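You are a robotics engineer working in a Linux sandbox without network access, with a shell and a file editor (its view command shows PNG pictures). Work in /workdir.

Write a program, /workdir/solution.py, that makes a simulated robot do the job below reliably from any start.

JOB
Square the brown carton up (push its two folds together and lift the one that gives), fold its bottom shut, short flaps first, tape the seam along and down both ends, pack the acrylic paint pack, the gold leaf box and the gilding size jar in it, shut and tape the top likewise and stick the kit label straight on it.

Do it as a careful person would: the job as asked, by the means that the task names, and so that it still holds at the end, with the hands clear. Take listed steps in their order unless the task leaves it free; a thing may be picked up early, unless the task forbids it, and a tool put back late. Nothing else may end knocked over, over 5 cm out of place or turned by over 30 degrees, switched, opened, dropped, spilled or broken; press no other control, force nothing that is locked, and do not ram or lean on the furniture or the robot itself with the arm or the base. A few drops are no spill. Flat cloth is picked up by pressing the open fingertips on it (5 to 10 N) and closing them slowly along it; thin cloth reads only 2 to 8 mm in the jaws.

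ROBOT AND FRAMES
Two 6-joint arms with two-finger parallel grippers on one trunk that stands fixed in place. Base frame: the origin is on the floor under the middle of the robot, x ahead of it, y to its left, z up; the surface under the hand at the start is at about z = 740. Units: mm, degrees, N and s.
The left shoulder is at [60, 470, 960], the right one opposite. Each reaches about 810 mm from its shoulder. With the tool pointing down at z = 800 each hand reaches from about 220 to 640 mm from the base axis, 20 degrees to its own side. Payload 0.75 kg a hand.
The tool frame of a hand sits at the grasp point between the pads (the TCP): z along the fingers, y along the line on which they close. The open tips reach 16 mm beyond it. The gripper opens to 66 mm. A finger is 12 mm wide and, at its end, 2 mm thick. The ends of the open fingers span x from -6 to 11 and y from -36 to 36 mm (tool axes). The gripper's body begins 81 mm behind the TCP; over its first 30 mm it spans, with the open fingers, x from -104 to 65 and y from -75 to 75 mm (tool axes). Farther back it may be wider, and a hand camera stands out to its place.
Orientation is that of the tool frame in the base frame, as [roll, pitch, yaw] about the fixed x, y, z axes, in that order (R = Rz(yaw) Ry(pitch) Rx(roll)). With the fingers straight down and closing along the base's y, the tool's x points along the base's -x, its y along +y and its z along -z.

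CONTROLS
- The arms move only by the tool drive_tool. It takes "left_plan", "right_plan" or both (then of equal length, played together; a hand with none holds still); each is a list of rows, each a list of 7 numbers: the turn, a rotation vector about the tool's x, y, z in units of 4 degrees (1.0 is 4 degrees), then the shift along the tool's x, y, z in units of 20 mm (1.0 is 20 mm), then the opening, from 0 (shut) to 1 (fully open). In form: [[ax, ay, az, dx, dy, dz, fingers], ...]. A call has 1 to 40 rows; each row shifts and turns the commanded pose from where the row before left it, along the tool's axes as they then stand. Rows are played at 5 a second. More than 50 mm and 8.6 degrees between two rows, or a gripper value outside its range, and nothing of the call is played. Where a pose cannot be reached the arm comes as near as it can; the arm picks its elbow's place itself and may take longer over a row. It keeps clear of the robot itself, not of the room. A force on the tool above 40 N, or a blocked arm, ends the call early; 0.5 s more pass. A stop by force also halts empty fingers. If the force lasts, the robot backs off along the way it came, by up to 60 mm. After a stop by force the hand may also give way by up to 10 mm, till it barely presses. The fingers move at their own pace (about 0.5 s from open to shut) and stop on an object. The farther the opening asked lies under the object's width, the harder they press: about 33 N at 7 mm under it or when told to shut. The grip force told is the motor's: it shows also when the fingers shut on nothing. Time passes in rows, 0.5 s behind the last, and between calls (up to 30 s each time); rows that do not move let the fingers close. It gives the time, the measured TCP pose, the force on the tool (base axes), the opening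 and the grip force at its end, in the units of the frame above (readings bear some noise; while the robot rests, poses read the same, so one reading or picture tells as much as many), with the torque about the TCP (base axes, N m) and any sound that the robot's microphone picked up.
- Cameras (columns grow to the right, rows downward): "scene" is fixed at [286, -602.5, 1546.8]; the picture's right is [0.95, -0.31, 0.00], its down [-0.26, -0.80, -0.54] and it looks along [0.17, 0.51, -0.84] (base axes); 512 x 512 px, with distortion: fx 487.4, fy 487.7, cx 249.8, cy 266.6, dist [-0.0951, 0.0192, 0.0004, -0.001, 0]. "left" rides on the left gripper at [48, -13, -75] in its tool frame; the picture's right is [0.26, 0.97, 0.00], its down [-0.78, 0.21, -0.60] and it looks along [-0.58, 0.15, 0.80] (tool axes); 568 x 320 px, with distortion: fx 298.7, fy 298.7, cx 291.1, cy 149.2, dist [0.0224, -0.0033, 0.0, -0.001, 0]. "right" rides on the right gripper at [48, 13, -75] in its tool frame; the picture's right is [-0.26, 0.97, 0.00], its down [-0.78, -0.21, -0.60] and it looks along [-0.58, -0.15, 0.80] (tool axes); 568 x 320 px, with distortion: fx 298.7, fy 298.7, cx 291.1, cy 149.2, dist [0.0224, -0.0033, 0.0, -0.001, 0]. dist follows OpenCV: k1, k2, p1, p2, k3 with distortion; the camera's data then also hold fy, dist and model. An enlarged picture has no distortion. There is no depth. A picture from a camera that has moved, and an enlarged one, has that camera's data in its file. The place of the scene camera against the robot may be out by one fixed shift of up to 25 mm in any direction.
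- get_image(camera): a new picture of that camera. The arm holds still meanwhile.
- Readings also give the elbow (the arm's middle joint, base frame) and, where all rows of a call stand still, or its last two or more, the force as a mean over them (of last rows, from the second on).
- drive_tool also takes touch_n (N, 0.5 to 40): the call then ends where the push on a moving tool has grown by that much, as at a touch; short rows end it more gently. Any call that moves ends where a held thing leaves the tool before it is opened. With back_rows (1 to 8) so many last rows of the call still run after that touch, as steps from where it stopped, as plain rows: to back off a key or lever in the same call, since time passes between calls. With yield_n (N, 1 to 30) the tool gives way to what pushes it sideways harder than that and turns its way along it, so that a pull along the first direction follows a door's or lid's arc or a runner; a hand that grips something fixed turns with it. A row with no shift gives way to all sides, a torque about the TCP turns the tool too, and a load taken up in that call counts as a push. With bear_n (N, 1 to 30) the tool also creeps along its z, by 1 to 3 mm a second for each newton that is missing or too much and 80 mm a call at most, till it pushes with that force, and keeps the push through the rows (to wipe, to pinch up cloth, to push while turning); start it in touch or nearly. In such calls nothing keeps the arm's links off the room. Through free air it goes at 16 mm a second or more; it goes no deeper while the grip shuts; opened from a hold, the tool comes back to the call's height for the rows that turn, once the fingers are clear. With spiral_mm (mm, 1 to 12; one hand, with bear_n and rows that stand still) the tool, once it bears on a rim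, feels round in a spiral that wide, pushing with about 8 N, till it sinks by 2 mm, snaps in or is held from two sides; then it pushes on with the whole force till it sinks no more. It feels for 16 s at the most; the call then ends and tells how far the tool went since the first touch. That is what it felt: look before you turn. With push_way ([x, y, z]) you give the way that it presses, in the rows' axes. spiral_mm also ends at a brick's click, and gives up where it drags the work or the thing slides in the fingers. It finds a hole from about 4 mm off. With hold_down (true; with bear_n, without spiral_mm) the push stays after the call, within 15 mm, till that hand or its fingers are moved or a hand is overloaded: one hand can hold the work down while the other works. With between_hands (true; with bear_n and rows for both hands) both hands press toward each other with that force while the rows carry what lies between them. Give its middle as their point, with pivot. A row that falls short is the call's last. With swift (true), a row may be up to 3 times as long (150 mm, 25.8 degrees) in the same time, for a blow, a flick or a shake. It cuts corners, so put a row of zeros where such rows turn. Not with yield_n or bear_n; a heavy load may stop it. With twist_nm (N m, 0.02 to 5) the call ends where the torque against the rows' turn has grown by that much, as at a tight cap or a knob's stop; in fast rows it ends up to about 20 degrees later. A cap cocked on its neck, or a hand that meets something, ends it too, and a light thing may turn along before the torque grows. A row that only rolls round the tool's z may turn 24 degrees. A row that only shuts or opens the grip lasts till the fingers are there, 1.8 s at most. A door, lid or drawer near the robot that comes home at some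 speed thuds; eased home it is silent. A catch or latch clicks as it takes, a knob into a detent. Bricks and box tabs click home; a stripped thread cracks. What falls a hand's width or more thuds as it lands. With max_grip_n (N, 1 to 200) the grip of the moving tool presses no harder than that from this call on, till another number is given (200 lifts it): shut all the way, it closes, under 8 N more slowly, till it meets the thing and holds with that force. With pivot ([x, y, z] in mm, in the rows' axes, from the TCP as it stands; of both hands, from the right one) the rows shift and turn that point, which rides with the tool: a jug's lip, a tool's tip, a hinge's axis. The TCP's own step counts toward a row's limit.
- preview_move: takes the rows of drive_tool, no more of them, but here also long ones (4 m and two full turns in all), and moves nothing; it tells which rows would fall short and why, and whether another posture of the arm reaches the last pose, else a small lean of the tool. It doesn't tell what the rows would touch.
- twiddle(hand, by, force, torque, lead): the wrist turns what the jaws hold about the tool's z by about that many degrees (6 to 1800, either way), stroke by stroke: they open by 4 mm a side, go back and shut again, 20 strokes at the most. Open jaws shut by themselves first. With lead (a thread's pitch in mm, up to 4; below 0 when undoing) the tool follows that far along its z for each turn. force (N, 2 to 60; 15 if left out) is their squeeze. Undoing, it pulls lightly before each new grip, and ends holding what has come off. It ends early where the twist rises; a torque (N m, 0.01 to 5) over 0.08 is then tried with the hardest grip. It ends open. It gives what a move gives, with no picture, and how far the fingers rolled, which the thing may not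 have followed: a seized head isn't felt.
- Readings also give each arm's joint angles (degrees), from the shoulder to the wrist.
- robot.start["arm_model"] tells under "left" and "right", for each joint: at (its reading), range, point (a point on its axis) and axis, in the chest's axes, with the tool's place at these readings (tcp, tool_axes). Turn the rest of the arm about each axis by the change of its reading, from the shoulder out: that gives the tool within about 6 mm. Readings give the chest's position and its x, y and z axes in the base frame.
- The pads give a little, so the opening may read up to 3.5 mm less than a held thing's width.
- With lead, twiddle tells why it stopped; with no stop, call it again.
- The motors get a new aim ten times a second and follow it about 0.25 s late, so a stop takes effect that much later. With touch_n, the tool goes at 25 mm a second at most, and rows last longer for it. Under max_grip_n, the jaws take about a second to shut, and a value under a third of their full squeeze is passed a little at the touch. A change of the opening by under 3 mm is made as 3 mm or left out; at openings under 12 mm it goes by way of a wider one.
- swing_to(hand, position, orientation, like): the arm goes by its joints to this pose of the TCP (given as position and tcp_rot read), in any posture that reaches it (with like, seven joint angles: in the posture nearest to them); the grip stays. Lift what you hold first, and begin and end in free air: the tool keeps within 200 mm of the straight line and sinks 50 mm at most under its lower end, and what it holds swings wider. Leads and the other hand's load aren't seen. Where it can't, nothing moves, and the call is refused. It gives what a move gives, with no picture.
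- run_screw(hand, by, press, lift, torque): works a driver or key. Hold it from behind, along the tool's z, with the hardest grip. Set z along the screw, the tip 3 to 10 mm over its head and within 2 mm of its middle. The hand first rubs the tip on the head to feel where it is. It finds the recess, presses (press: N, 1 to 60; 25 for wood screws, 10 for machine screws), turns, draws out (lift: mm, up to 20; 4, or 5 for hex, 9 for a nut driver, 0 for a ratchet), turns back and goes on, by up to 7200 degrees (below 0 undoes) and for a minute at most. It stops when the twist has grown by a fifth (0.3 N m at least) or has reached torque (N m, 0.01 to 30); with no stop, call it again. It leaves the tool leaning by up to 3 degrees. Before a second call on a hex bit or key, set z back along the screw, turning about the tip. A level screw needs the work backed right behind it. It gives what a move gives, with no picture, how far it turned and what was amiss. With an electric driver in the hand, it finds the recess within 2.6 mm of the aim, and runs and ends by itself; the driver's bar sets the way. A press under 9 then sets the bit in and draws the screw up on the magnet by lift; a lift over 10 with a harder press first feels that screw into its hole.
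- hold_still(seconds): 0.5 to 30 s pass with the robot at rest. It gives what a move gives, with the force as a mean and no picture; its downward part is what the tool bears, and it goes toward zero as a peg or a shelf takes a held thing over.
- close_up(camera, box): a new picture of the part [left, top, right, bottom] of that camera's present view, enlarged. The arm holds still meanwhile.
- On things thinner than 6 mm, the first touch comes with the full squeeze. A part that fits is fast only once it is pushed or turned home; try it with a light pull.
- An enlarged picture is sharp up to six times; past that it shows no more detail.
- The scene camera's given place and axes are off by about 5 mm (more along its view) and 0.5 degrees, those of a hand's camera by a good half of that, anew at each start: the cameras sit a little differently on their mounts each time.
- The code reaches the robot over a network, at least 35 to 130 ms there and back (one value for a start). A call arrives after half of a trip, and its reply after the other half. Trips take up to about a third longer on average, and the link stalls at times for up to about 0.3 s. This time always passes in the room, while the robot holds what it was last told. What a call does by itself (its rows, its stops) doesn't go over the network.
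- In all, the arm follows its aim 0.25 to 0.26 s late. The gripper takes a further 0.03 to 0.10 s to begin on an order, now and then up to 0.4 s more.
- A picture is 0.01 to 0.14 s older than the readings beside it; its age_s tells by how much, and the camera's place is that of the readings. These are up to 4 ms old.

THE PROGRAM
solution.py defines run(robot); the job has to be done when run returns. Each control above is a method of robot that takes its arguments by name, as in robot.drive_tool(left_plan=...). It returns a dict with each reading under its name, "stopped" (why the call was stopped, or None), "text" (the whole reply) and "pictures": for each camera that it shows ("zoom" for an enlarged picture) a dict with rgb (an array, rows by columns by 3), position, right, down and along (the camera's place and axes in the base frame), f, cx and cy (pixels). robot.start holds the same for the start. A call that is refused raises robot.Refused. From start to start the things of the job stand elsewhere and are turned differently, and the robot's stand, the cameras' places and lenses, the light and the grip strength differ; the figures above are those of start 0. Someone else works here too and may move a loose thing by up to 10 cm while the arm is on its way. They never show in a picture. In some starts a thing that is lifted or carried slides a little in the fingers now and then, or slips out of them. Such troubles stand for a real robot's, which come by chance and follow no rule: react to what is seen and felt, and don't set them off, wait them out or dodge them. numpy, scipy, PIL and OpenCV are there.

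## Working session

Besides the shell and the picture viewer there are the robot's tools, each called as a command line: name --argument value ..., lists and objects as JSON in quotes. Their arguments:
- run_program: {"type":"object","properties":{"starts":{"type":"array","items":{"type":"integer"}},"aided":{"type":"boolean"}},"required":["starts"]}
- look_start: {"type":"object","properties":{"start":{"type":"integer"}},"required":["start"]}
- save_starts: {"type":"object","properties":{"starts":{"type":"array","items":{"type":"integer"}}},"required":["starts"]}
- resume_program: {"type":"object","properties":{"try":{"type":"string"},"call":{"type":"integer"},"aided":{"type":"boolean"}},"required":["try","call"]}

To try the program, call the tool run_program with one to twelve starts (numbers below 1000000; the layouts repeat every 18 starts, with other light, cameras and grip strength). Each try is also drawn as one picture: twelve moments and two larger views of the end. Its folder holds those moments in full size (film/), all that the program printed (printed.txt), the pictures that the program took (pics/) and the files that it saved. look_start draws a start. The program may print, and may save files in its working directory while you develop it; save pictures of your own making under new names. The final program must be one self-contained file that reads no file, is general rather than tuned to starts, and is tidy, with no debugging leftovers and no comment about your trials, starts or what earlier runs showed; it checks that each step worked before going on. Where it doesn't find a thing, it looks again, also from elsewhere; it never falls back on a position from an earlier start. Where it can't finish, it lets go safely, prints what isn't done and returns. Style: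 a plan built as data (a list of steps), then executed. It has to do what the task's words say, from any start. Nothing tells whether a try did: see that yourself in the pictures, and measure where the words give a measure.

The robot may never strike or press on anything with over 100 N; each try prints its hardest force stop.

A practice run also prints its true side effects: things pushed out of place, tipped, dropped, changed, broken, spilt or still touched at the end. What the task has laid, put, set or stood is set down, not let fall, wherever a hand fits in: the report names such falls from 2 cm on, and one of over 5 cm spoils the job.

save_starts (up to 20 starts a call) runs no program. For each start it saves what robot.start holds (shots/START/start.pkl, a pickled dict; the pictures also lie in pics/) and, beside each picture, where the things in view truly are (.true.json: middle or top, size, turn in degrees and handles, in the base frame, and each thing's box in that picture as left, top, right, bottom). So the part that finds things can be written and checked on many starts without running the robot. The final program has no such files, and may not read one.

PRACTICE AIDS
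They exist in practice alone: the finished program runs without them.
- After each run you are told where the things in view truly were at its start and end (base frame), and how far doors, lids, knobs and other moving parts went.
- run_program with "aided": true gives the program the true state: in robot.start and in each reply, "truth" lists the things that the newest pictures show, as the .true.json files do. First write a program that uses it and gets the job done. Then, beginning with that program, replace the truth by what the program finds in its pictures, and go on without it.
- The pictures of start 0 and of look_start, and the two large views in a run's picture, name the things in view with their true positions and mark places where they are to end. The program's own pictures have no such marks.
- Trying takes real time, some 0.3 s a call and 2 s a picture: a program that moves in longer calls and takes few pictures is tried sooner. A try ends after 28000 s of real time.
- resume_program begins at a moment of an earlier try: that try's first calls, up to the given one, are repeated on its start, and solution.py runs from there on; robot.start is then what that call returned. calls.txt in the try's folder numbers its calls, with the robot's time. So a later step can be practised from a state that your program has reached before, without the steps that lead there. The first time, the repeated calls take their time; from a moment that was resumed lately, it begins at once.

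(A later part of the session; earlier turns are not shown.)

```bash
cd /workdir/src; cat s2_arm.py
```

```text
# ---------------------------------------------------------------------------- the arms

TIP, PADS = 16.0, 14.0                          # fingertips beyond the TCP, and beyond the pads' middle
JAWS = 66.0
ELBOW, FOREARM, HAND = vec(59.55, 0, 300), 300.0, 199.8 + TIP
JOINT_LOW, JOINT_HIGH = vec(-175, -104, 2, -175, -105, -175), vec(175, 70, 178, 175, 126, 175)
JOINT_AXIS = (2, 1, 1, 2, 1, 2)
JOINT_SWEEP = vec(9, 9, 7, 3.5, 3.5, 2)         # mm that the arm moves for a degree
SAG = vec(0, .145, .125, .5, .35, 0)            # degrees per N m of the arm's own weight
GIVE = vec(.66, .115, .126, .4, .7, 2.7)        # degrees per N m of load
FRICTION = vec(.18, .65, .4, .12, .12, .25)     # degrees by which a joint trails
MASSES = ((1, .79, (41.7, 0, 210)), (2, .32, (0, 0, 105)), (3, .41, (0, 0, -45)),
          (4, .12, (0, 0, 45)), (5, .85, (-12, 0, 105 - HAND)))

UPPER_ARM_BALLS = np.array([(0, 0, z, 48) for z in range(0, 300, 55)] + [(45, 0, 300, 62)], float)
FOREARM_BALLS = np.array([(0, 0, z, 38) for z in range(50, 280, 45)] + [(0, 0, 300, 45)], float)
PALM_BALLS = np.array(
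    [(x, y, -100, 16) for x in (-16, 16) for y in np.linspace(-61, 61, 7)]
    + [(50, y, -94, 17) for y in (-12, 12)]
    + [(x, y, z, 19) for x, z in ((-86, -116), (-64, -128), (-42, -136)) for y in (-6, 6)]
    + [(0, 0, z, 42) for z in (-140, -175)], float)
FINGER_BALLS = np.array(
    [(x, 2, -2, 3) for x in (-4, 6)] + [(x, 5, -16, 5) for x in (-7, 8)]
    + [(x, 9, -33, 7) for x in (-11, 11)] + [(x, 12, -50, 9) for x in (-14, 0, 14)]
    + [(x, 16, -72, 12) for x in (-16, 0, 16)], float)


@dataclass
class Load:
    """What a hand holds, in the hand's frame."""
    balls: np.ndarray = field(default_factory=lambda: np.zeros((0, 4)))
    weight: float = 0.0
    centre: np.ndarray = field(default_factory=NOWHERE.copy)
    contact: np.ndarray = field(default_factory=NOWHERE.copy)    # where pushes act


class Arm:
    """Kinematics of one arm, and the orders that bring its soft joints to where they are wanted.

    A row is six true joint angles, the opening of the jaws and the force to push with.
    """

    def __init__(self, name):
        self.name = name
        self.side = 1 if name == "left" else -1
        self.shoulder = vec(60, 470 * self.side, 960)
        self.sense = vec(-self.side, 1, 1, -self.side, 1, -self.side)
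        self.offsets = np.zeros(6)      # true joint angles less those read
        self.read = np.zeros(6)
        self.width = JAWS
        self.row = np.zeros(10)         # the row last aimed at
        self.ordered = np.zeros(6)      # the joint angles last ordered for it
        self.trail = np.zeros(6)        # which way each joint went last
        self.trim = np.zeros(6)
        self.load = Load()

    @property
    def joints(self):
        return self.read + self.offsets

    @property
    def pose(self):
        return self.hand(self.joints)

    @property
    def target(self):
        return self.hand(self.row[:6])

    @property
    def miss(self):
        """From where the hand is to where it is aimed."""
        return origin(self.target) - origin(self.pose)

    @property
    def push(self):
        return self.row[7:]

    @property
    def is_free(self):
        return not self.push.any() and not self.load.weight

    def links(self, joints):
        """The frame behind each joint; the last is the hand's."""
        steps = (shift(*self.shoulder), shift(), shift(*ELBOW), shift(z=FOREARM), shift(),
                 shift(z=HAND))
        frames, frame = [], np.eye(4)
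        for i, step in enumerate(steps):
            frame = frame @ step @ spin(JOINT_AXIS[i], self.sense[i] * joints[..., i])
            frames.append(frame)
        return np.stack(frames, -3)

    def hand(self, joints):
        return self.links(joints)[..., 5, :, :]

    def axes(self, links):
        return np.stack([self.sense[i] * links[..., i, :3, a]
                         for i, a in enumerate(JOINT_AXIS)], -2)

    def solve(self, poses):
        """Joint angles for the poses, wrist bent forward and wrist flipped; NaN out of reach."""
        reach = origin(poses) - HAND * poses[..., :3, 2] - self.shoulder
        span, upper = np.linalg.norm(reach, axis=-1), np.linalg.norm(ELBOW)
        crank = np.degrees(math.atan2(ELBOW[0], ELBOW[2]))
        with np.errstate(invalid="ignore"):
            bend = np.arccos((span ** 2 - upper ** 2 - FOREARM ** 2) / (2 * upper * FOREARM))
            rise = np.arccos((upper ** 2 + span ** 2 - FOREARM ** 2) / (2 * upper * span))
        waist = azimuth(reach.T)
        lean = np.degrees(np.arccos(reach[..., 2] / span) - rise) - crank
        elbow = np.degrees(bend) + crank
        wrist = np.swapaxes(rot_z(waist) @ rot_y(lean + elbow), -1, -2) @ poses
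        joints = self.sense * np.stack([
            waist, lean, elbow, azimuth(wrist[..., :2, 2].T),
            np.degrees(np.arccos(np.clip(wrist[..., 2, 2], -1, 1))),
            azimuth((wrist[..., 2, :2] * (-1, 1)).T)], -1)
        return np.stack([joints, wrap(joints * (1, 1, 1, 1, -1, 1) + (0, 0, 0, 180, 0, 180))])

    def follow(self, poses, start):
        """Joint angles along a row of poses, each nearest to the one before."""
        path = []
        for pair in np.swapaxes(self.solve(poses), 0, 1):
            steps = wrap(pair - start)
            start = start + steps[np.argmin(np.abs(steps).sum(1))]
            path.append(start)

    def balls(self, joints, grip, load=None):
        """The arm as balls: upper arm first, then forearm and palm, then fingers, then the load."""
        links = self.links(joints)
        parts = [place_balls(links[..., link, :, :], balls) for link, balls in
                 ((1, UPPER_ARM_BALLS), (2, FOREARM_BALLS), (5, PALM_BALLS))]
        opened = shift() + np.multiply.outer(grip * JAWS / 2, shift(y=1) - shift())
        parts += [place_balls(links[..., 5, :, :] @ np.diag([1, side, 1, 1]) @ opened, FINGER_BALLS)
                  for side in (1, -1)]
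        parts.append(place_balls(links[..., 5, :, :], (load or self.load).balls))
        return np.concatenate(parts, -2)

    def body(self, load=None):
        return self.balls(self.joints, self.width / JAWS, load)

    def torques(self, links, point, force):
        arms = (point[..., None, :] - origin(links)) / 1000
        return (np.cross(self.axes(links), arms) * force[..., None, :]).sum(-1)

    def orders_for(self, rows):
        """Joint angles to order for the rows, allowing for weight, friction, load and push."""
        joints, links = rows[:, :6], self.links(rows[:, :6])
        trails = []
        for step in np.diff(joints, axis=0, prepend=self.row[None, :6]):
            self.trail = np.clip(self.trail + step / .15, -1, 1)
            trails.append(self.trail)
        self.row = rows[-1].copy()

        def torques(link, point, force):
            return self.torques(links, place(links[:, link], [point])[:, 0], force)

        weight = sum(torques(link, point, 9.81 * mass * Z) * (np.arange(6) <= link)
                     for link, mass, point in MASSES)
        load = (torques(5, self.load.contact, rows[:, 7:])
                + torques(5, self.load.centre, self.load.weight * Z))
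        return joints - self.offsets + SAG * weight + GIVE * load + FRICTION * trails + self.trim

    def take_reading(self, reply):
        self.width = reply[self.name + "_gripper_width"]
        self.read = np.delete(reply[self.name + "_joint angles"], 2)
        pose = shift(*reply[self.name + "_position"])
        pose[:3, :3] = Rotation.from_euler(
            "xyz", reply[self.name + "_tcp_rot"], degrees=True).as_matrix()
        finer = self.follow((pose @ shift(z=TIP))[None], self.read)[0]
        if np.abs(finer - self.read).max() < .3:
            self.read = finer

    def start_afresh(self):
        """Take the place where the arm stands as its aim."""
        self.row = np.r_[self.joints, self.row[6], NOWHERE]
        self.ordered = self.read.copy()
        self.trim = np.zeros(6)


# ---------------------------------------------------------------------------- tracks and routes

FIRST_FOREARM_BALL = len(UPPER_ARM_BALLS)
FIRST_FINGER_BALL = FIRST_FOREARM_BALL + len(FOREARM_BALLS) + len(PALM_BALLS)
AMPLE = 12.0            # degrees or mm to spare that count as plenty
ROUTE_GAP, IN_THE_WAY = 22.0, 13.0
BENT = 11.0             # least bend of the wrist at which it follows rows well


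class Key(NamedTuple):
    """A pose for a hand to go to, with its opening and push there and the speed on the way."""
    pose: np.ndarray
    grip: float
    push: np.ndarray = NOWHERE
    pace: float = 20.0      # mm a row
    rows: int = 1           # rows at the least


class Leg(NamedTuple):
    name: str
    arm: Arm
    stretches: list         # for each key, the rows from the key before up to it

    def reversed(self):
        return self._replace(stretches=[rows[::-1] for rows in self.stretches[::-1]])


class Track:
    """A hand's way through named legs of keys, solved for the joints.

    `spare` is the least that the way keeps from joint limits and from obstacles.
    """

    def __init__(self, arm, legs, room, start=None, load=None):
        self.arm, self.load, self.spans = arm, load or Load(), {}
        last = next(iter(legs.values()))[0]
        if start is not None:
            last = Key(arm.hand(start[:6]), start[6], start[7:])
        poses, extras = [last.pose], [np.r_[last.grip, last.push]]
        for name, keys in legs.items():
            self.spans[name] = []
            for key in keys:
                step = invert(last.pose) @ key.pose
                count = math.ceil(max(key.rows, np.linalg.norm(origin(step)) / key.pace,
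                                      np.linalg.norm(turn_of(step)) / 5))
                shares = np.arange(1, count + 1) / count
                self.spans[name].append(slice(len(poses) - 1, len(poses) + count))
                poses.extend(blend(last.pose, key.pose, shares))
                extras.extend(extras[-1] + np.outer(shares, np.r_[key.grip, key.push] - extras[-1]))
                last = key
        self.rows, self.spare = None, -math.inf
        poses = np.array(poses)
        both = arm.solve(poses)
        if np.isnan(both).any():
            return
        paths = [arm.follow(poses, first) for first in (both[:, 0] if start is None else [start[:6]])]
        path = max(paths, key=lambda p: min(joint_spare(p), AMPLE) - np.abs(p[:, 3]).mean() / 90)
        self.rows, self.spare = np.hstack([path, extras]), min(joint_spare(path), AMPLE)
        if self.spare > 0:
            self.spare = min(self.spare, leeway(room.gaps(self.balls()).min()))

    def balls(self):
        return self.arm.balls(self.rows[:, :6], self.rows[:, 6], self.load)

    def shifted(self, offset):
        """The same track, a little to one side; what keeps its shape is the way of the load's contact."""
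        links = self.arm.links(self.rows[:, :6])
        spot, axes = place(links[:, 5], [self.load.contact]), self.arm.axes(links)
        slopes = np.concatenate([np.radians(np.cross(axes, spot - origin(links))), axes], -1)
        track = copy(self)
        track.rows = self.rows.copy()
        track.rows[:, :6] += np.linalg.solve(slopes @ np.swapaxes(slopes, 1, 2) + np.eye(6) / 50,
                                             slopes[..., :3] @ offset[:, None])[..., 0]
        return track

    def __getitem__(self, name):
        return Leg(name, self.arm, [self.rows[span] for span in self.spans[name]])


def joint_spare(path):
    """Degrees to spare to joint limits, to the stretched elbow and to a straight or whirling wrist."""
    whirl = np.abs(np.diff(path, axis=0)).max(initial=0)
    return min((path - JOINT_LOW).min() - 3, (JOINT_HIGH - path).min() - 3,
               path[:, 2].min() - 22, np.abs(path[:, 4]).min() - 5, 35 - whirl)


def leeway(gap):
    """What a gap leaves to spare. The balls are roomy, so a slight overlap will do at a pinch."""
    return max(gap - 3, (gap + 4) / 8) if gap > -4 else gap + 4


def best_of(options, spare=lambda option: option.spare, patience=20):
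    """The first option with plenty to spare, else the one with most. Once a fair one is found, only
    so many more are tried."""
    best, most = None, -math.inf
    for option in options:
        value = spare(option)
        if best is None or value > most + min(.5, abs(most) / 10):
            best, most = option, value
        patience -= most > 4.5
        if most >= AMPLE - .5 or patience < 0:
            break
    return best


def resample(rows, count):
    """`count` rows evenly along the given ones, less the first."""
    at = np.linspace(0, len(rows) - 1, count + 1)[1:]
    return np.column_stack([np.interp(at, np.arange(len(rows)), column) for column in rows.T])


def sweep(joints):
    return np.linalg.norm(joints * JOINT_SWEEP, axis=-1)


def find_route(arm, goal, free_gap):
    """Waypoints in joint space from the arm's aim to the goal; `free_gap` rates joint angles."""
    ends = np.array([arm.row[:6], goal])
    end_gaps = np.minimum(free_gap(ends), ROUTE_GAP)

    def is_free(a, b):
        line = np.linspace(a, b, 2 + int(sweep(b - a) / 20))
        needed = (end_gaps[:, None] - 3 + sweep(line - ends[:, None]) / 10).min(0)
        return (free_gap(line) >= np.minimum(needed, ROUTE_GAP)).all()

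    def usable(nodes):
        nodes = [n for n in nodes if joint_spare(n[None]) > 0]
        return [n for n in nodes if free_gap(n[None])[0] > ROUTE_GAP]

    nodes = list(ends) + usable(
        arm.follow((shift(z=up) @ arm.hand(end) @ back(away))[None], end)[0]
        for end in ends for up, away in ((0, 60), (60, 0), (60, 60), (140, 0), (140, 90), (240, 40)))
    verdicts, dice = {}, np.random.default_rng(0)
    for _ in range(8):
        costs = sweep(np.array(nodes)[:, None] - np.array(nodes)) + 100
        while True:
            for (i, j), free in verdicts.items():
                if not free:
                    costs[i, j] = costs[j, i] = 0
            _, before = dijkstra(costs, indices=1, return_predecessors=True)
            if before[0] < 0:
                break
            way = [0]
            while way[-1] != 1:
                way.append(before[way[-1]])
            for edge in zip(way, way[1:]):
                if edge not in verdicts:
                    verdicts[edge] = is_free(nodes[edge[0]], nodes[edge[1]])
                if not verdicts[edge]:
                    break
            else:
                return [nodes[i] for i in way]
        shares = np.clip(dice.uniform(-.5, 1.5, (16, 6)), 0, 1)
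        extra = ends[0] + shares * (ends[1] - ends[0]) + dice.normal(0, 15, (16, 6))
        extra[:, 1:3] = dice.uniform((-55, 50), (15, 125), (16, 2))
        nodes += usable(extra)
    raise NoWay(f"the {arm.name} arm finds no free way")


# ---------------------------------------------------------------------------- driving

class Rig:
    """Both arms of the robot, driven in true joint angles."""

    def __init__(self, robot):
        self.robot = robot
        self.left, self.right = self.arms = Arm("left"), Arm("right")
        self.sounds = []
        self.note(robot.start)
        for arm in self.arms:
            arm.row[6] = min(arm.width / JAWS, 1)
            arm.start_afresh()

    def other(self, arm):
        return self.right if arm is self.left else self.left

    def note(self, reply):
        for arm in self.arms:
            if arm.name + "_position" in reply:
                arm.take_reading(reply)
        self.sounds += [line for line in reply["text"].split("\n") if line.startswith("heard")]
        return reply

    def call(self, control, **arguments):
        try:
            return self.note(getattr(self.robot, control)(**arguments))
        except self.robot.Refused as refusal:
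            raise Trouble(f"{control} was refused: {refusal}") from None

    def wait(self, seconds):
        self.call("hold_still", seconds=seconds)

    def drive(self, rows, **options):
        """Play rows, given as {arm: rows}; steps too long for the robot are divided."""
        orders = {}
        for arm, own in rows.items():
            first = np.r_[arm.ordered, arm.row[6]]
            orders[arm] = np.vstack([first, np.c_[arm.orders_for(own), own[:, 6]]])
            arm.ordered = orders[arm][-1, :6]
        sizes = [np.abs(tool_steps(arm, own)) for arm, own in orders.items()]
        parts = np.ceil(np.max([np.maximum(np.linalg.norm(s[:, :3], axis=1) / 2,
                                           np.linalg.norm(s[:, 3:], axis=1) / 2.3)
                                for s in sizes], 0) + 1e-9).astype(int)
        plans = {}
        for arm, own in orders.items():
            own = np.vstack([own[:1]] + [resample(own[i:i + 2], n) for i, n in enumerate(parts)])
            plans[arm.name + "_plan"] = np.c_[tool_steps(arm, own), own[1:, 6].clip(0, 1)].tolist()
        for i in range(0, parts.sum(), 40):
            reply = self.call("drive_tool", **{k: p[i:i + 40] for k, p in plans.items()}, **options)
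            if reply["stopped"]:
                for arm in rows:
                    arm.start_afresh()
                raise Trouble(f"a move was stopped: {reply['stopped']}")

    def play(self, *legs, **options):
        """Drive the arms through their legs, key by key in step with each other."""
        rows = {leg.arm: [] for leg in legs}
        for stretches in zip(*(leg.stretches for leg in legs)):
            count = max(map(len, stretches)) - 1
            for leg, stretch in zip(legs, stretches):
                rows[leg.arm].extend(resample(stretch, count))
        self.drive({arm: np.array(own) for arm, own in rows.items()}, **options)

    def settle(self, *arms, within=1.0):
        """Trim the orders till the hands stand at their aims, apart from the way they push."""
        for _ in range(4):
            errors = {}
            for arm in arms:
                miss, push = arm.miss, arm.push
                held_off = push * (miss @ push) / (push @ push + 1e-9)
                if np.linalg.norm(miss - held_off) > within:
                    wanted = arm.follow((shift(*-held_off) @ arm.target)[None], arm.row[:6])[0]
                    errors[arm] = np.clip(np.nan_to_num(wanted - arm.joints), -3, 3)
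            if not errors:
                return
            for arm, error in errors.items():
                arm.trim = arm.trim + error
                arm.trail = np.clip(arm.trail + error / .15, -1, 1)
            self.drive({arm: arm.row[None] for arm in errors})

    def swing(self, arm, joints):
        """Go to joint angles near by as an absolute order, which also sets the wrist's posture."""
        ordered = arm.orders_for(np.r_[joints, arm.row[6], NOWHERE][None])[0]
        pose = arm.hand(ordered) @ back(TIP)
        angles = Rotation.from_matrix(pose[:3, :3]).as_euler("xyz", degrees=True)
        self.call("swing_to", hand=arm.name, position=origin(pose).tolist(),
                  orientation=angles.tolist(), like=np.insert(ordered, 2, 0).tolist())
        arm.ordered = ordered

    def travel(self, arm, goal, room, grip=None):
        """Bring an arm to joint angles on a way that is clear of the room and the other arm."""
        grip = arm.row[6] if grip is None else grip
        other, widest = self.other(arm).body(), max(grip, arm.width / JAWS)

        def free_gap(joints):
            balls = arm.balls(joints, widest)
            return np.minimum(room.gaps(balls, strict=True), ball_gaps(balls, other) - 10)

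        arm.trim = np.zeros(6)
        for index, stretch in enumerate(split_route(find_route(arm, goal, free_gap))):
            if index:
                self.swing(arm, stretch[0])
            path = np.vstack([eased(a, b) for a, b in zip(stretch, stretch[1:])])
            grips = np.linspace(arm.row[6], grip, len(path) + 1)[1:]
            self.drive({arm: np.c_[path, grips, np.zeros((len(path), 3))]})
            if sweep(arm.joints - stretch[-1]) > 40:
                self.swing(arm, stretch[-1])


def split_route(route):
    """Rows get stuck where the wrist is straight, so leave gaps there for swings."""
    stretches = [[route[0]]]
    for a, b in zip(route, route[1:]):
        if a[4] * b[4] < 0:
            shares = np.clip((a[4] - np.sign(a[4]) * vec(BENT, -BENT)) / (a[4] - b[4]), 0, 1)
            stretches[-1].append(a + shares[0] * (b - a))
            stretches.append([a + shares[1] * (b - a)])
        stretches[-1].append(b)
    return stretches


def eased(a, b):
    """Joint angles from one set to the other, starting and ending slowly."""
    count = 2 + int(max(sweep(b - a) / 32, np.abs(b - a)[3:].sum() / 8))
    shares = np.arange(1, count + 1) / count
    return a + np.outer(shares - sin(360 * shares) / 12, b - a)


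def tool_steps(arm, orders):
    """The robot's rows, less the opening, that lead from each set of joint angles to the next."""
    poses = arm.hand(orders[:, :6]) @ back(TIP)
    steps = invert(poses[:-1]) @ poses[1:]
    return np.c_[turn_of(steps) / 4, origin(steps) / 20]
```

```bash
cd /workdir/src; cat s3_world.py s4_2eyes.py
```

```text
# ---------------------------------------------------------------------------- the things

TABLE = 740.0
LENGTH, WIDTH, CARD, FLAP = 210.0, 150.0, 3.5, 76.0
LONG_HINGE, SHORT_HINGE = 50.5, 47.0            # from the carton's middle
LONG_FLAP, SHORT_FLAP = 204.0, 142.0
FAR, LEFT, NEAR, RIGHT = range(4)               # the walls of a carton that stands
FLAT, AJAR = 2.0, 7.0                           # angles between the walls of the carton

ROBOT_BOXES = [box_between((-260, -640, 700), (195, 640, 835))] + [
    box_between((-20, y - 80, 835), (140, y + 80, 990)) for y in (-470, 470)]
# Till the table has been looked over: anything low in front, anything tall at the back.
UNSEEN = [box_between((200, -800, 0), (900, 600, 860)), box_between((620, -800, 0), (900, 600, 1100))]

# The label sticks out of the feeder toward its -x.
LABEL_LENGTH, LABEL_WIDTH, LABEL_EDGE, FEEDER_HEIGHT = 114.0, 76.0, -83.0, 75.0
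LABEL = Box(shift(), vec(LABEL_LENGTH / 2, LABEL_WIDTH / 2, .2), "white")
FEEDER = [LABEL.moved(shift(LABEL_EDGE + LABEL_LENGTH / 2, 0, FEEDER_HEIGHT)),
          box_between((-59, -60, 0), (59, 60, FEEDER_HEIGHT - .5))]

LEAFLET = [box_between((0, -210, 0), (2, 210, 297), "white").moved(rot_y(27.5)),
           box_between((10, -210, 0), (193, 210, 5))]

# The tape gun's frame: x from the handle to the roller, z along the roll's axle.
GUN_HEIGHT, GUN_WEIGHT = 29.0, 4.0
ROLL, ROLLER, BLADE = vec(36.5, 10, 0), vec(141, -50, 1), vec(129.5, -23.5, 1)
ROLLER_RADIUS = 12.5
GUN = [drum(ROLL, 36, 52, "red"), drum(ROLL, 52, 49, "orange"),
       box_between((-151, -27.5, -16), (-25, -8, 16), "red"), box_between((80, -63, -29), (154, -15, 29))]
GUN_BALLS = np.array(
    [(*(ROLL + 28 * vec(cos(a), sin(a), 0)), 31) for a in range(0, 360, 45)]
    + [(x, -18, 0, 20) for x in range(-138, -20, 28)]
    + [(x, y, z, 14) for x, y in ((141, -50), (122, -32), (100, -35)) for z in (-15, 15)], float)


@dataclass
class Thing:
    """A rigid thing. It has no pose till it is found, nor while it is held or packed."""
    name: str
    shape: list
    grain: float = 9.0          # steps in which to search for it
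    turns: float = 180.0        # how far from its usual heading it can look different
    height: float = 0.0         # of its frame over the table
    pose: np.ndarray = None

    @property
    def spread(self):
        return vec(15, 15, 10 if self.turns else 0)

    def boxes(self):
        return [] if self.pose is None else [box.moved(self.pose) for box in self.shape]

    def at(self, pose):
        return replace(self, pose=pose)

    def varied(self, values):
        return self.at(shift(*values[:2]) @ self.pose @ rot_z(values[2]))

    def rivals(self):
        """Other shapes that the thing may have where it is."""
        return []

    def postures(self):
        """The ways in which it may rest on the table."""
        return [self if self.pose is not None else self.at(shift(z=TABLE + self.height))]


@dataclass
class Item(Thing):
    """A thing to pack; its frame is at the middle of its foot, x along its length."""
    across: float = 0.0         # how far from the carton's seam it goes, toward the near wall
    slot: np.ndarray = None     # its pose in the carton, once it is packed

    @classmethod
    def sized(cls, name, size, colour, across, is_round=False):
        box = Box(shift(z=size[2] / 2), vec(*size) / 2, colour, is_round)
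        return cls(name, [box], turns=0 if is_round else 90, across=across)

    @property
    def size(self):
        return 2 * self.shape[0].half

    @property
    def slots(self):
        """Its poses in the left and the right half of the carton."""
        return [shift(along, self.across, CARD / 2 - SHORT_HINGE) @ rot_z(90) for along in (41, -41)]

    def box(self, pose=None):
        return self.shape[0].moved(self.pose if pose is None else pose)


@dataclass
class Carton:
    """The pose is at the carton's middle, x along the long walls and z along the folds.

    flaps[0] are the flaps at the +z end and flaps[1] the others, each angle counted inward from
    its wall's plane. Of a carton that stands, z points up and x to the left; of one that lies,
    y points up.
    """
    pose: np.ndarray
    shear: float = 90.0
    flaps: np.ndarray = field(default_factory=lambda: np.zeros((2, 4)))
    name, grain, turns = "carton", 14.0, 45.0

    @classmethod
    def lying(cls, base, shear):
        """On a long wall whose middle is at `base` on the table, +z toward the base's -x."""
        across = vec(cos(shear), sin(shear), 0) * WIDTH / 2
        return cls(base @ shift(z=CARD) @ rot_z(-90) @ rot_x(90) @ shift(*across), shear)

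    @property
    def base(self):
        return self.pose @ invert(Carton.lying(np.eye(4), self.shear).pose)

    @property
    def stands(self):
        return abs(self.pose[2, 2]) > .7

    @property
    def spread(self):
        """How far a look may correct the place, the heading, the shear and each flap."""
        if self.shear < AJAR:
            return np.r_[15, 15, 8, np.zeros(9)]
        loose = (self.flaps < 60) * (vec(12, 1.5) if self.stands else vec(4, 4))[:, None]
        return np.r_[15, 15, 8, 4, loose.ravel()]

    def at(self, pose):
        return replace(self, pose=pose)

    def varied(self, values):
        shear = self.shear + values[3]
        if self.stands:
            pose = shift(*values[:2]) @ self.pose @ rot_z(values[2])
        else:
            pose = Carton.lying(shift(*values[:2]) @ self.base @ rot_z(values[2]), shear).pose
        return Carton(pose, shear, self.flaps + values[4:].reshape(2, 4))

    def rivals(self):
        if not self.stands:
            return [Carton.lying(self.base, shear) for shear in (FLAT, *range(12, 125, 13))
                    if abs(shear - self.shear) > 6 and self.flaps.max() < 45]
        return [self.with_flaps([wall], angle) for wall in range(4) for angle in (-30, 5, 45, 80)
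                if abs(angle - self.flaps[0, wall]) > 20]

    def postures(self):
        tipped, spot = self.tipped(), origin(self.pose)[:2]
        turned = [tipped, tipped.tipped().tipped()] if self.shear > 60 else []
        return ([self] + ([] if self.stands else self.rivals()[:8:2])
                + [each.moved_to(*spot, heading(self.pose)).upright() for each in turned])

    def moved_to(self, x, y, toward):
        """The carton on the table at that place, its left end pointing toward that azimuth."""
        height = WIDTH / 2 + CARD
        if self.stands:
            height = LONG_HINGE + (CARD / 2 if self.upright().flaps[1].min() > 45 else FLAP)
        turned = rot_z(wrap(toward - heading(self.pose), 180))[:3, :3] @ self.pose[:3, :3]
        pose = shift(x, y, TABLE + height)
        pose[:3, :3] = turned
        return self.at(pose)

    def tipped(self):
        return self.at(self.pose @ rot_x(math.copysign(90, self.pose[1, 0])))

    def with_flaps(self, walls, angle):
        flaps = self.flaps.copy()
        flaps[0, list(walls)] = angle
        return replace(self, flaps=flaps)

    def upright(self):
        """The same carton; if it stands, described with z upward and x to the left."""
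        carton = self
        if not carton.stands:
            return carton
        if carton.pose[2, 2] < 0:
            carton = Carton(carton.pose @ rot_x(180), 180 - carton.shear,
                            carton.flaps[::-1, [NEAR, LEFT, FAR, RIGHT]])
        if abs(wrap(heading(carton.pose) - 105)) > 90:
            carton = Carton(carton.pose @ rot_z(180), carton.shear, np.roll(carton.flaps, 2, 1))
        return carton

    def boxes(self):
        """For each wall: the wall, its flap at +z and its flap at -z."""
        along, across = X * LENGTH / 2, vec(cos(self.shear), sin(self.shear), 0) * WIDTH / 2
        sides = ((-across, 0), (along, self.shear), (across, 180), (-along, self.shear + 180))
        panels = []
        for wall, (middle, direction) in enumerate(sides):
            width, hinge, flap = ((WIDTH, SHORT_HINGE, SHORT_FLAP) if wall % 2
                                  else (LENGTH, LONG_HINGE, LONG_FLAP))
            plane = self.pose @ shift(*middle) @ rot_z(direction) @ shift(y=-CARD / 2)
            panels.append(Box(plane, vec(width / 2, CARD / 2, hinge), "card"))
            for end, angle in zip((1, -1), self.flaps[:, wall]):
                pose = plane @ shift(z=end * hinge) @ rot_x(-end * angle) @ shift(z=end * FLAP / 2)
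                panels.append(Box(pose, vec(flap, CARD, FLAP) / 2, "card"))
        return panels


class Room:
    """What the arms must keep off. Outside of routes, fingers and loads may reach the table.

    Loose boxes can be moved out of the way, so coming near them only leaves less to spare.
    """

    def __init__(self, boxes, loose=()):
        self.boxes, self.loose = ROBOT_BOXES + boxes, loose

    def loose_gaps(self, balls):
        return np.maximum(gaps(balls, self.loose), IN_THE_WAY) - 5

    def gaps(self, balls, strict=False):
        low = balls[..., FIRST_FOREARM_BALL:None if strict else FIRST_FINGER_BALL, :]
        balls = balls[..., FIRST_FOREARM_BALL:, :]
        return np.min([gaps(balls, self.boxes), self.loose_gaps(balls),
                       (low[..., 2] - low[..., 3]).min(-1) - TABLE], 0)


class Scene:
    """Where the things are believed to be."""

    def __init__(self):
        self.carton = None
        self.items = [Item.sized("acrylic paint pack", (110, 52, 28), "green", 0),
                      Item.sized("gold leaf box", (85, 50, 32), "glossy", 28),
                      Item.sized("gilding size jar", (48, 48, 41), "pale", -45, is_round=True)]
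        self.gun = Thing("tape gun", GUN, turns=80, height=GUN_HEIGHT)
        self.feeder = Thing("label feeder", FEEDER, turns=60)
        self.leaflet = Thing("leaflet", LEAFLET, grain=20, turns=20)
        self.unseen = UNSEEN
        self.seams = 0          # that are taped
        self.near_edge, self.left_edge = 200.0, 500.0       # of the table

    @property
    def table(self):
        return box_between((self.near_edge, self.left_edge - 1300, TABLE - 20),
                           (self.near_edge + 700, self.left_edge, TABLE), "table")

    def things(self):
        return [thing for thing in (self.carton, self.gun, self.feeder, self.leaflet, *self.items)
                if thing is not None and thing.pose is not None]

    def loose_items(self):
        return [item for item in self.items if item.pose is not None]

    def packed_boxes(self, carton):
        return [item.box(carton.pose @ item.slot) for item in self.items if item.slot is not None]

    def boxes(self, *but):
        left_out = [thing.name for thing in but]
        return [box for thing in self.things() if thing.name not in left_out for box in thing.boxes()]

    def room(self, *but):
        return Room(self.unseen + self.boxes(*but))


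# ---------------------------------------------------------------------------- looking

TABLE_LOW, TABLE_HIGH = vec(220, -720), vec(900, 480)       # where things may lie
LOOKOUTS = (((400, 80), (420, 280), (460, -470), (600, -200)),
            ((540, 180), (320, 200), (350, -600), (400, -250)),
            ((420, -60), (540, 380), (560, -580), (620, -20)))
LOOKS = np.array([aim(toward, dip, roll) for toward in range(0, 360, 30)
                  for dip in (42, 56, 70, 84) for roll in range(0, 360, 45)])
RESTS = [vec(inward, lean, elbow, 0, 75, 0) for inward in (10, -25, -60, -85)
         for lean, elbow in ((-35, 125), (-15, 95), (-50, 150))]
JOINT_ERROR, HAND_CAMERA_ERROR, SCENE_CAMERA_ERROR = (
    vec(1, 1, 1, 2.5, 2.5, 2.5), vec(2, 2, 3, .3, .3, .3), vec(14, 14, 14, .5, .5, .5))
SLIPPAGE = vec(8, 2, 8, 4, 10, 4)       # how far a thing may shift and turn about the pads' middle


def extent(thing):
    """The middle of the thing, and how far it reaches from there."""
    corners = np.vstack([box.dots(1e3) for box in thing.boxes()])
    middle = (corners.min(0) + corners.max(0)) / 2
    return middle, np.linalg.norm(corners - middle, axis=1).max()


def offset_between(first, second):
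    """How far apart two estimates of a thing are, at the most."""
    corners = np.vstack([box.dots(1e3) for box in first.boxes()])
    return np.linalg.norm(place(second.pose @ invert(first.pose), corners) - corners, axis=1).max()


class Sighting(NamedTuple):
    thing: object
    fit: Fit

    def tell(self, thing):
        """If the sighting is sure, let the thing be as it was seen."""
        if self.fit.sure:
            vars(thing).update(vars(self.thing))
        return self.fit.sure


def best_sighting(sightings):
    return max(sightings, key=lambda sighting: sighting.fit.score, default=None)


class Eyes:
    """Finds the things with the cameras, moving the arms to see or to let see."""

    def __init__(self, rig, scene):
        self.rig, self.scene = rig, scene
        shots = rig.robot.start["pictures"]
        self.fixed = Camera("scene", None, shots["scene"])
        self.hands = {arm: Camera(arm.name, arm, shots[arm.name]) for arm in rig.arms}
        self.wide = Picture(self.fixed, shots["scene"], self.body())

    def body(self):
        return np.vstack([arm.body(Load()) for arm in self.rig.arms])

    def snap(self, camera):
        shot = self.rig.call("get_image", camera=camera.name)["pictures"][camera.name]
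        return Picture(camera, shot, self.body())

    def zoom(self, point, radius):
        """The fixed camera's picture of what lies round the point."""
        local = place(invert(self.wide.pose), point)
        limit = len(self.wide.shown)
        half = np.clip(self.wide.lens[0, 0] * radius / local[2], limit / 10, limit / 2)
        spot = self.wide.pixels(local).clip(half, limit - half)
        reply = self.rig.call("close_up", camera="scene", box=np.r_[spot - half, spot + half].round().tolist())
        return Picture(self.fixed, reply["pictures"]["zoom"], self.body())

    def glance(self, point, radius):
        """Pictures from those cameras that see the point as the arms stand."""
        def sees(arm):
            local = place(invert(arm.pose @ self.hands[arm].mount), point)
            return local[2] < 550 and np.hypot(*local[:2]) < .7 * local[2] + radius

        return [self.zoom(point, radius + 100)] + [
            self.snap(camera) for arm, camera in self.hands.items() if sees(arm)]

    def viewpoints(self, arm, point, distances):
        """Joint angles, clear of everything, with which the hand's camera looks at the point."""
        poses = np.vstack([shift(*point) @ LOOKS @ back(distance) for distance in distances])
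        joints = arm.solve(poses @ invert(self.hands[arm].mount))[0]
        joints = joints[((joints > JOINT_LOW + 10) & (joints < JOINT_HIGH - 10)).all(1)
                        & (joints[:, 2] > 30) & (np.abs(joints[:, 3]) < 100) & (joints[:, 4] > 20)]
        return self.clear(arm, joints)

    def clear(self, arm, joints):
        balls = arm.balls(joints, 1.0)
        return joints[(self.scene.room().gaps(balls, strict=True) > 35)
                      & (ball_gaps(balls, self.rig.other(arm).body()) > 50)]

    def take_place(self, arm, choices, point, radius):
        """Go to the nearest of the joint angles that leave the fixed camera its view."""
        eye = origin(self.wide.pose)
        rays = point + radius * np.vstack([NOWHERE, np.eye(3), -np.eye(3)[:2]]) - eye
        balls = arm.balls(choices, 1.0)
        aside = np.linalg.norm(np.cross(balls[..., None, :3] - eye, unit(rays)), axis=-1)
        blocked = (aside < balls[..., 3:] + 10).any(1).mean(1)
        costs = sweep(choices - arm.joints) + 1200 * blocked
        for joints in choices[np.argsort(costs)[:4]]:
            with suppress(NoWay):
                return self.rig.travel(arm, joints, self.scene.room(), 1.0)
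        raise NoWay(f"the {arm.name} arm cannot get to a place to look from")

    def rest(self, arm, point, radius=150):
        self.take_place(arm, self.clear(arm, np.array(RESTS)), point, radius)

    def face(self, arm, point, radius):
        """A picture of what lies round the point from that hand; none if it cannot get there."""
        choices = self.viewpoints(arm, point, np.maximum(vec(1.7, 2.2, 2.7) * radius, 250))
        if not len(choices):
            self.rest(arm, point, radius)
            return []
        self.take_place(arm, choices, point, radius)
        return [self.snap(self.hands[arm])]

    def inspect(self, arm, point, outward):
        """Close pictures of the point from several places, all as nearly `outward` of it as can be."""
        choices = self.viewpoints(arm, point, (220, 270, 330))
        eyes = origin(arm.hand(choices) @ self.hands[arm].mount)
        ranked = choices[np.argsort(-unit(eyes - point) @ outward)]
        for group in np.array_split(ranked[:30], 3):
            with suppress(NoWay):
                self.take_place(arm, group, point, 0)
                yield self.snap(self.hands[arm])

    def watchers(self, y):
        """The free arms that can look at that part of the table."""
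        return [arm for arm in self.rig.arms if arm.is_free and arm.side * y > -300]

    def views(self, point, radius):
        pictures = [picture for arm in self.watchers(point[1]) for picture in self.face(arm, point, radius)]
        return pictures + [self.zoom(point, radius + 100)]

    def surroundings(self, thing):
        return [self.scene.table] + ROBOT_BOXES + self.scene.boxes(thing)

    def refine(self, thing, pictures):
        result = fit(pictures, lambda values: thing.varied(values).boxes(), thing.spread,
                     (16, 9, 5, 3), self.surroundings(thing))
        return Sighting(thing.varied(result.values), result)

    def locate(self, thing, pictures, low=TABLE_LOW, high=TABLE_HIGH):
        """Matches for the thing between two corners on the table."""
        others = self.scene.boxes(thing)
        motions = search(pictures, thing.boxes(), self.surroundings(thing), low, high,
                         thing.turns, thing.grain)
        sightings = [self.refine(thing.at(motion @ thing.pose), pictures) for motion in motions]
        return [sighting for sighting in sightings
                if gaps(as_balls(origin(sighting.thing.boxes()[0].pose)[None]), others) > 14]

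    def sight(self, thing, pictures, postures=()):
        """The best match for the thing; while it is poor, also near by, in other shapes and postures."""
        spot, best = origin(thing.boxes()[0].pose)[:2], self.refine(thing, pictures)
        for guess in (thing, *postures[1:]):
            if best.fit.share < .8:
                best = best_sighting([best] + self.locate(guess, pictures, spot - 150, spot + 150))
            if guess is thing or best.fit.share > SURE:
                best = self.reshape(best, pictures)
            if best.fit.share > PLAIN:
                break
        return best

    def reshape(self, best, pictures):
        while best.fit.share < .88:
            shapes, best = best.thing.rivals(), self.refine(best.thing, pictures)
            rival = best_sighting(self.refine(shape, pictures) for shape in shapes)
            if rival is None or rival.fit.score < best.fit.score + 20:
                break
            best = rival
        return best

    def find(self, thing):
        """Bring what is believed about the thing up to date."""
        middle, radius = extent(thing)
        pictures = self.glance(middle, radius)
        sighting = self.sight(thing, pictures)
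        if not sighting.fit.plain:
            guess = sighting.thing if sighting.fit.sure else thing
            sighting = self.sight(guess, self.views(*extent(guess)), guess.postures())
        if not sighting.tell(thing):
            self.discover([thing])

    def update(self, thing):
        """Correct what is believed about the thing by what shows as the arms stand."""
        self.sight(thing, self.glance(*extent(thing))).tell(thing)

    def in_hand(self, thing, arm, grip):
        """The thing's pose as the cameras show it in the hand, which took it with the pose `grip`."""
        def held(values):
            return thing.at(arm.pose @ back(PADS) @ nudge(values) @ invert(grip @ back(PADS)))

        result = fit(self.glance(*extent(held(np.zeros(6)))), lambda values: held(values).boxes(),
                     SLIPPAGE, (25, 16, 9, 5, 3, 3), BACKDROP)
        return Sighting(held(result.values), result)

    def confirm(self, thing, tolerance, leniency):
        """Whether the thing is where it is believed to be, by what shows as the arms stand."""
        sighting = self.refine(thing, self.glance(*extent(thing)))
        near = offset_between(thing, sighting.thing) < tolerance + leniency + sighting.fit.doubt
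        sighting.tell(thing)
        return sighting.fit.shown < 12 or (near and sighting.fit.share > SURE - .09 * leniency)

    def discover(self, things, pictures=()):
        """Search the whole table for the things, from ever more places."""
        missing, pictures = list(things), list(pictures)
        for spots in LOOKOUTS:
            for x, y in spots:
                arm = self.rig.left if y > -100 else self.rig.right
                if arm.is_free:
                    pictures += self.face(arm, vec(x, y, TABLE), 160)
            pictures.append(self.snap(self.fixed))
            for thing in list(missing):
                best = best_sighting(sighting for posture in thing.postures()
                                     for sighting in self.locate(posture, pictures))
                if best and self.sight(best.thing, pictures).tell(thing):
                    missing = [other for other in missing if other is not thing]
            if not missing:
                return pictures
        raise Trouble("cannot find the " + " and the ".join(thing.name for thing in missing))

    def measure_table(self, pictures):
        xs, ys = np.arange(150, 900, 5.0), np.arange(-900, 650, 5.0)
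        grid = np.stack(np.meshgrid(xs, ys, [TABLE], indexing="ij"), -1)[:, :, 0]
        shows = np.any([picture.shares("table", grid) > .6 for picture in pictures], 0)
        self.scene.near_edge = xs[shows.sum(1) > 40].min()
        self.scene.left_edge = ys[shows.sum(0) > 20].max()

    def calibration_views(self, arm, point, count=10):
        """Pictures of what lies at the point from postures that differ much."""
        self.rest(self.rig.other(arm), point)
        choices, chosen = self.viewpoints(arm, point, (300, 350, 400, 470)), [arm.joints]
        for _ in range(min(count, len(choices))):
            apart = np.linalg.norm((choices[:, None] - chosen) * vec(2, 2, 1.5, 1, 1, .6), axis=-1)
            chosen.append(choices[apart.min(1).argmax()])
        chosen, pictures = chosen[1:], []
        while chosen:
            joints = chosen.pop(np.argmin(sweep(np.array(chosen) - arm.joints)))
            with suppress(NoWay):
                self.rig.travel(arm, joints, self.scene.room(), 1.0)
                pictures.append(self.snap(self.hands[arm]))
        return pictures

    def calibrate(self, carton, pictures):
        """Find the errors of joints and cameras with which all pictures show one flat carton."""
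        def sketch(values):
            rows = values[12:].reshape(5, 6).copy()
            self.fixed.error = rows[0]
            for i, (arm, camera) in enumerate(self.hands.items()):
                arm.offsets, camera.error = rows[1 + i], rows[3 + i]
            return carton.varied(values[:12]).boxes()

        spread = np.r_[2 * carton.spread, SCENE_CAMERA_ERROR, JOINT_ERROR, JOINT_ERROR,
                       HAND_CAMERA_ERROR, HAND_CAMERA_ERROR]
        result = fit(pictures, sketch, spread, (55, 40, 25, 14, 8, 5, 3, 3), self.surroundings(carton))
        sketch(result.values)
        for arm in self.rig.arms:
            arm.start_afresh()
        return Sighting(carton.varied(result.values[:12]), result)

    def spot_flat_carton(self):
        """Roughly where the flat carton lies; the cameras need not agree yet."""
        guess = Carton.lying(shift(z=TABLE), FLAT)
        for x, y in ((430, -130), (450, -280), (450, 20)):
            pictures = self.views(vec(x, y, TABLE), 190)
            best = best_sighting(s for picture in pictures for s in self.locate(guess, [picture]))
            if best and best.fit.sure:
                return best.thing
        raise Trouble("cannot find the flat carton")

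    def survey(self):
        """Calibrate arms and cameras on the flat carton, then find everything else."""
        scene, arms = self.scene, self.rig.arms
        for arm in arms:
            self.rig.swing(arm, arm.joints)
        carton = self.spot_flat_carton()
        middle = origin(carton.pose)
        pictures = [picture for arm in arms for picture in self.calibration_views(arm, middle)]
        self.rest(self.rig.right, middle)
        pictures.append(self.zoom(middle, 230))
        sighting = self.calibrate(carton, pictures)
        require(sighting.fit.share > .8, "the pictures of the flat carton do not agree")
        scene.carton = sighting.thing
        paint, box, jar = scene.items
        things = [scene.feeder, scene.gun, scene.leaflet, paint, jar, box]
        self.measure_table(pictures + self.discover(things, pictures[::3]))
        scene.unseen = []
```

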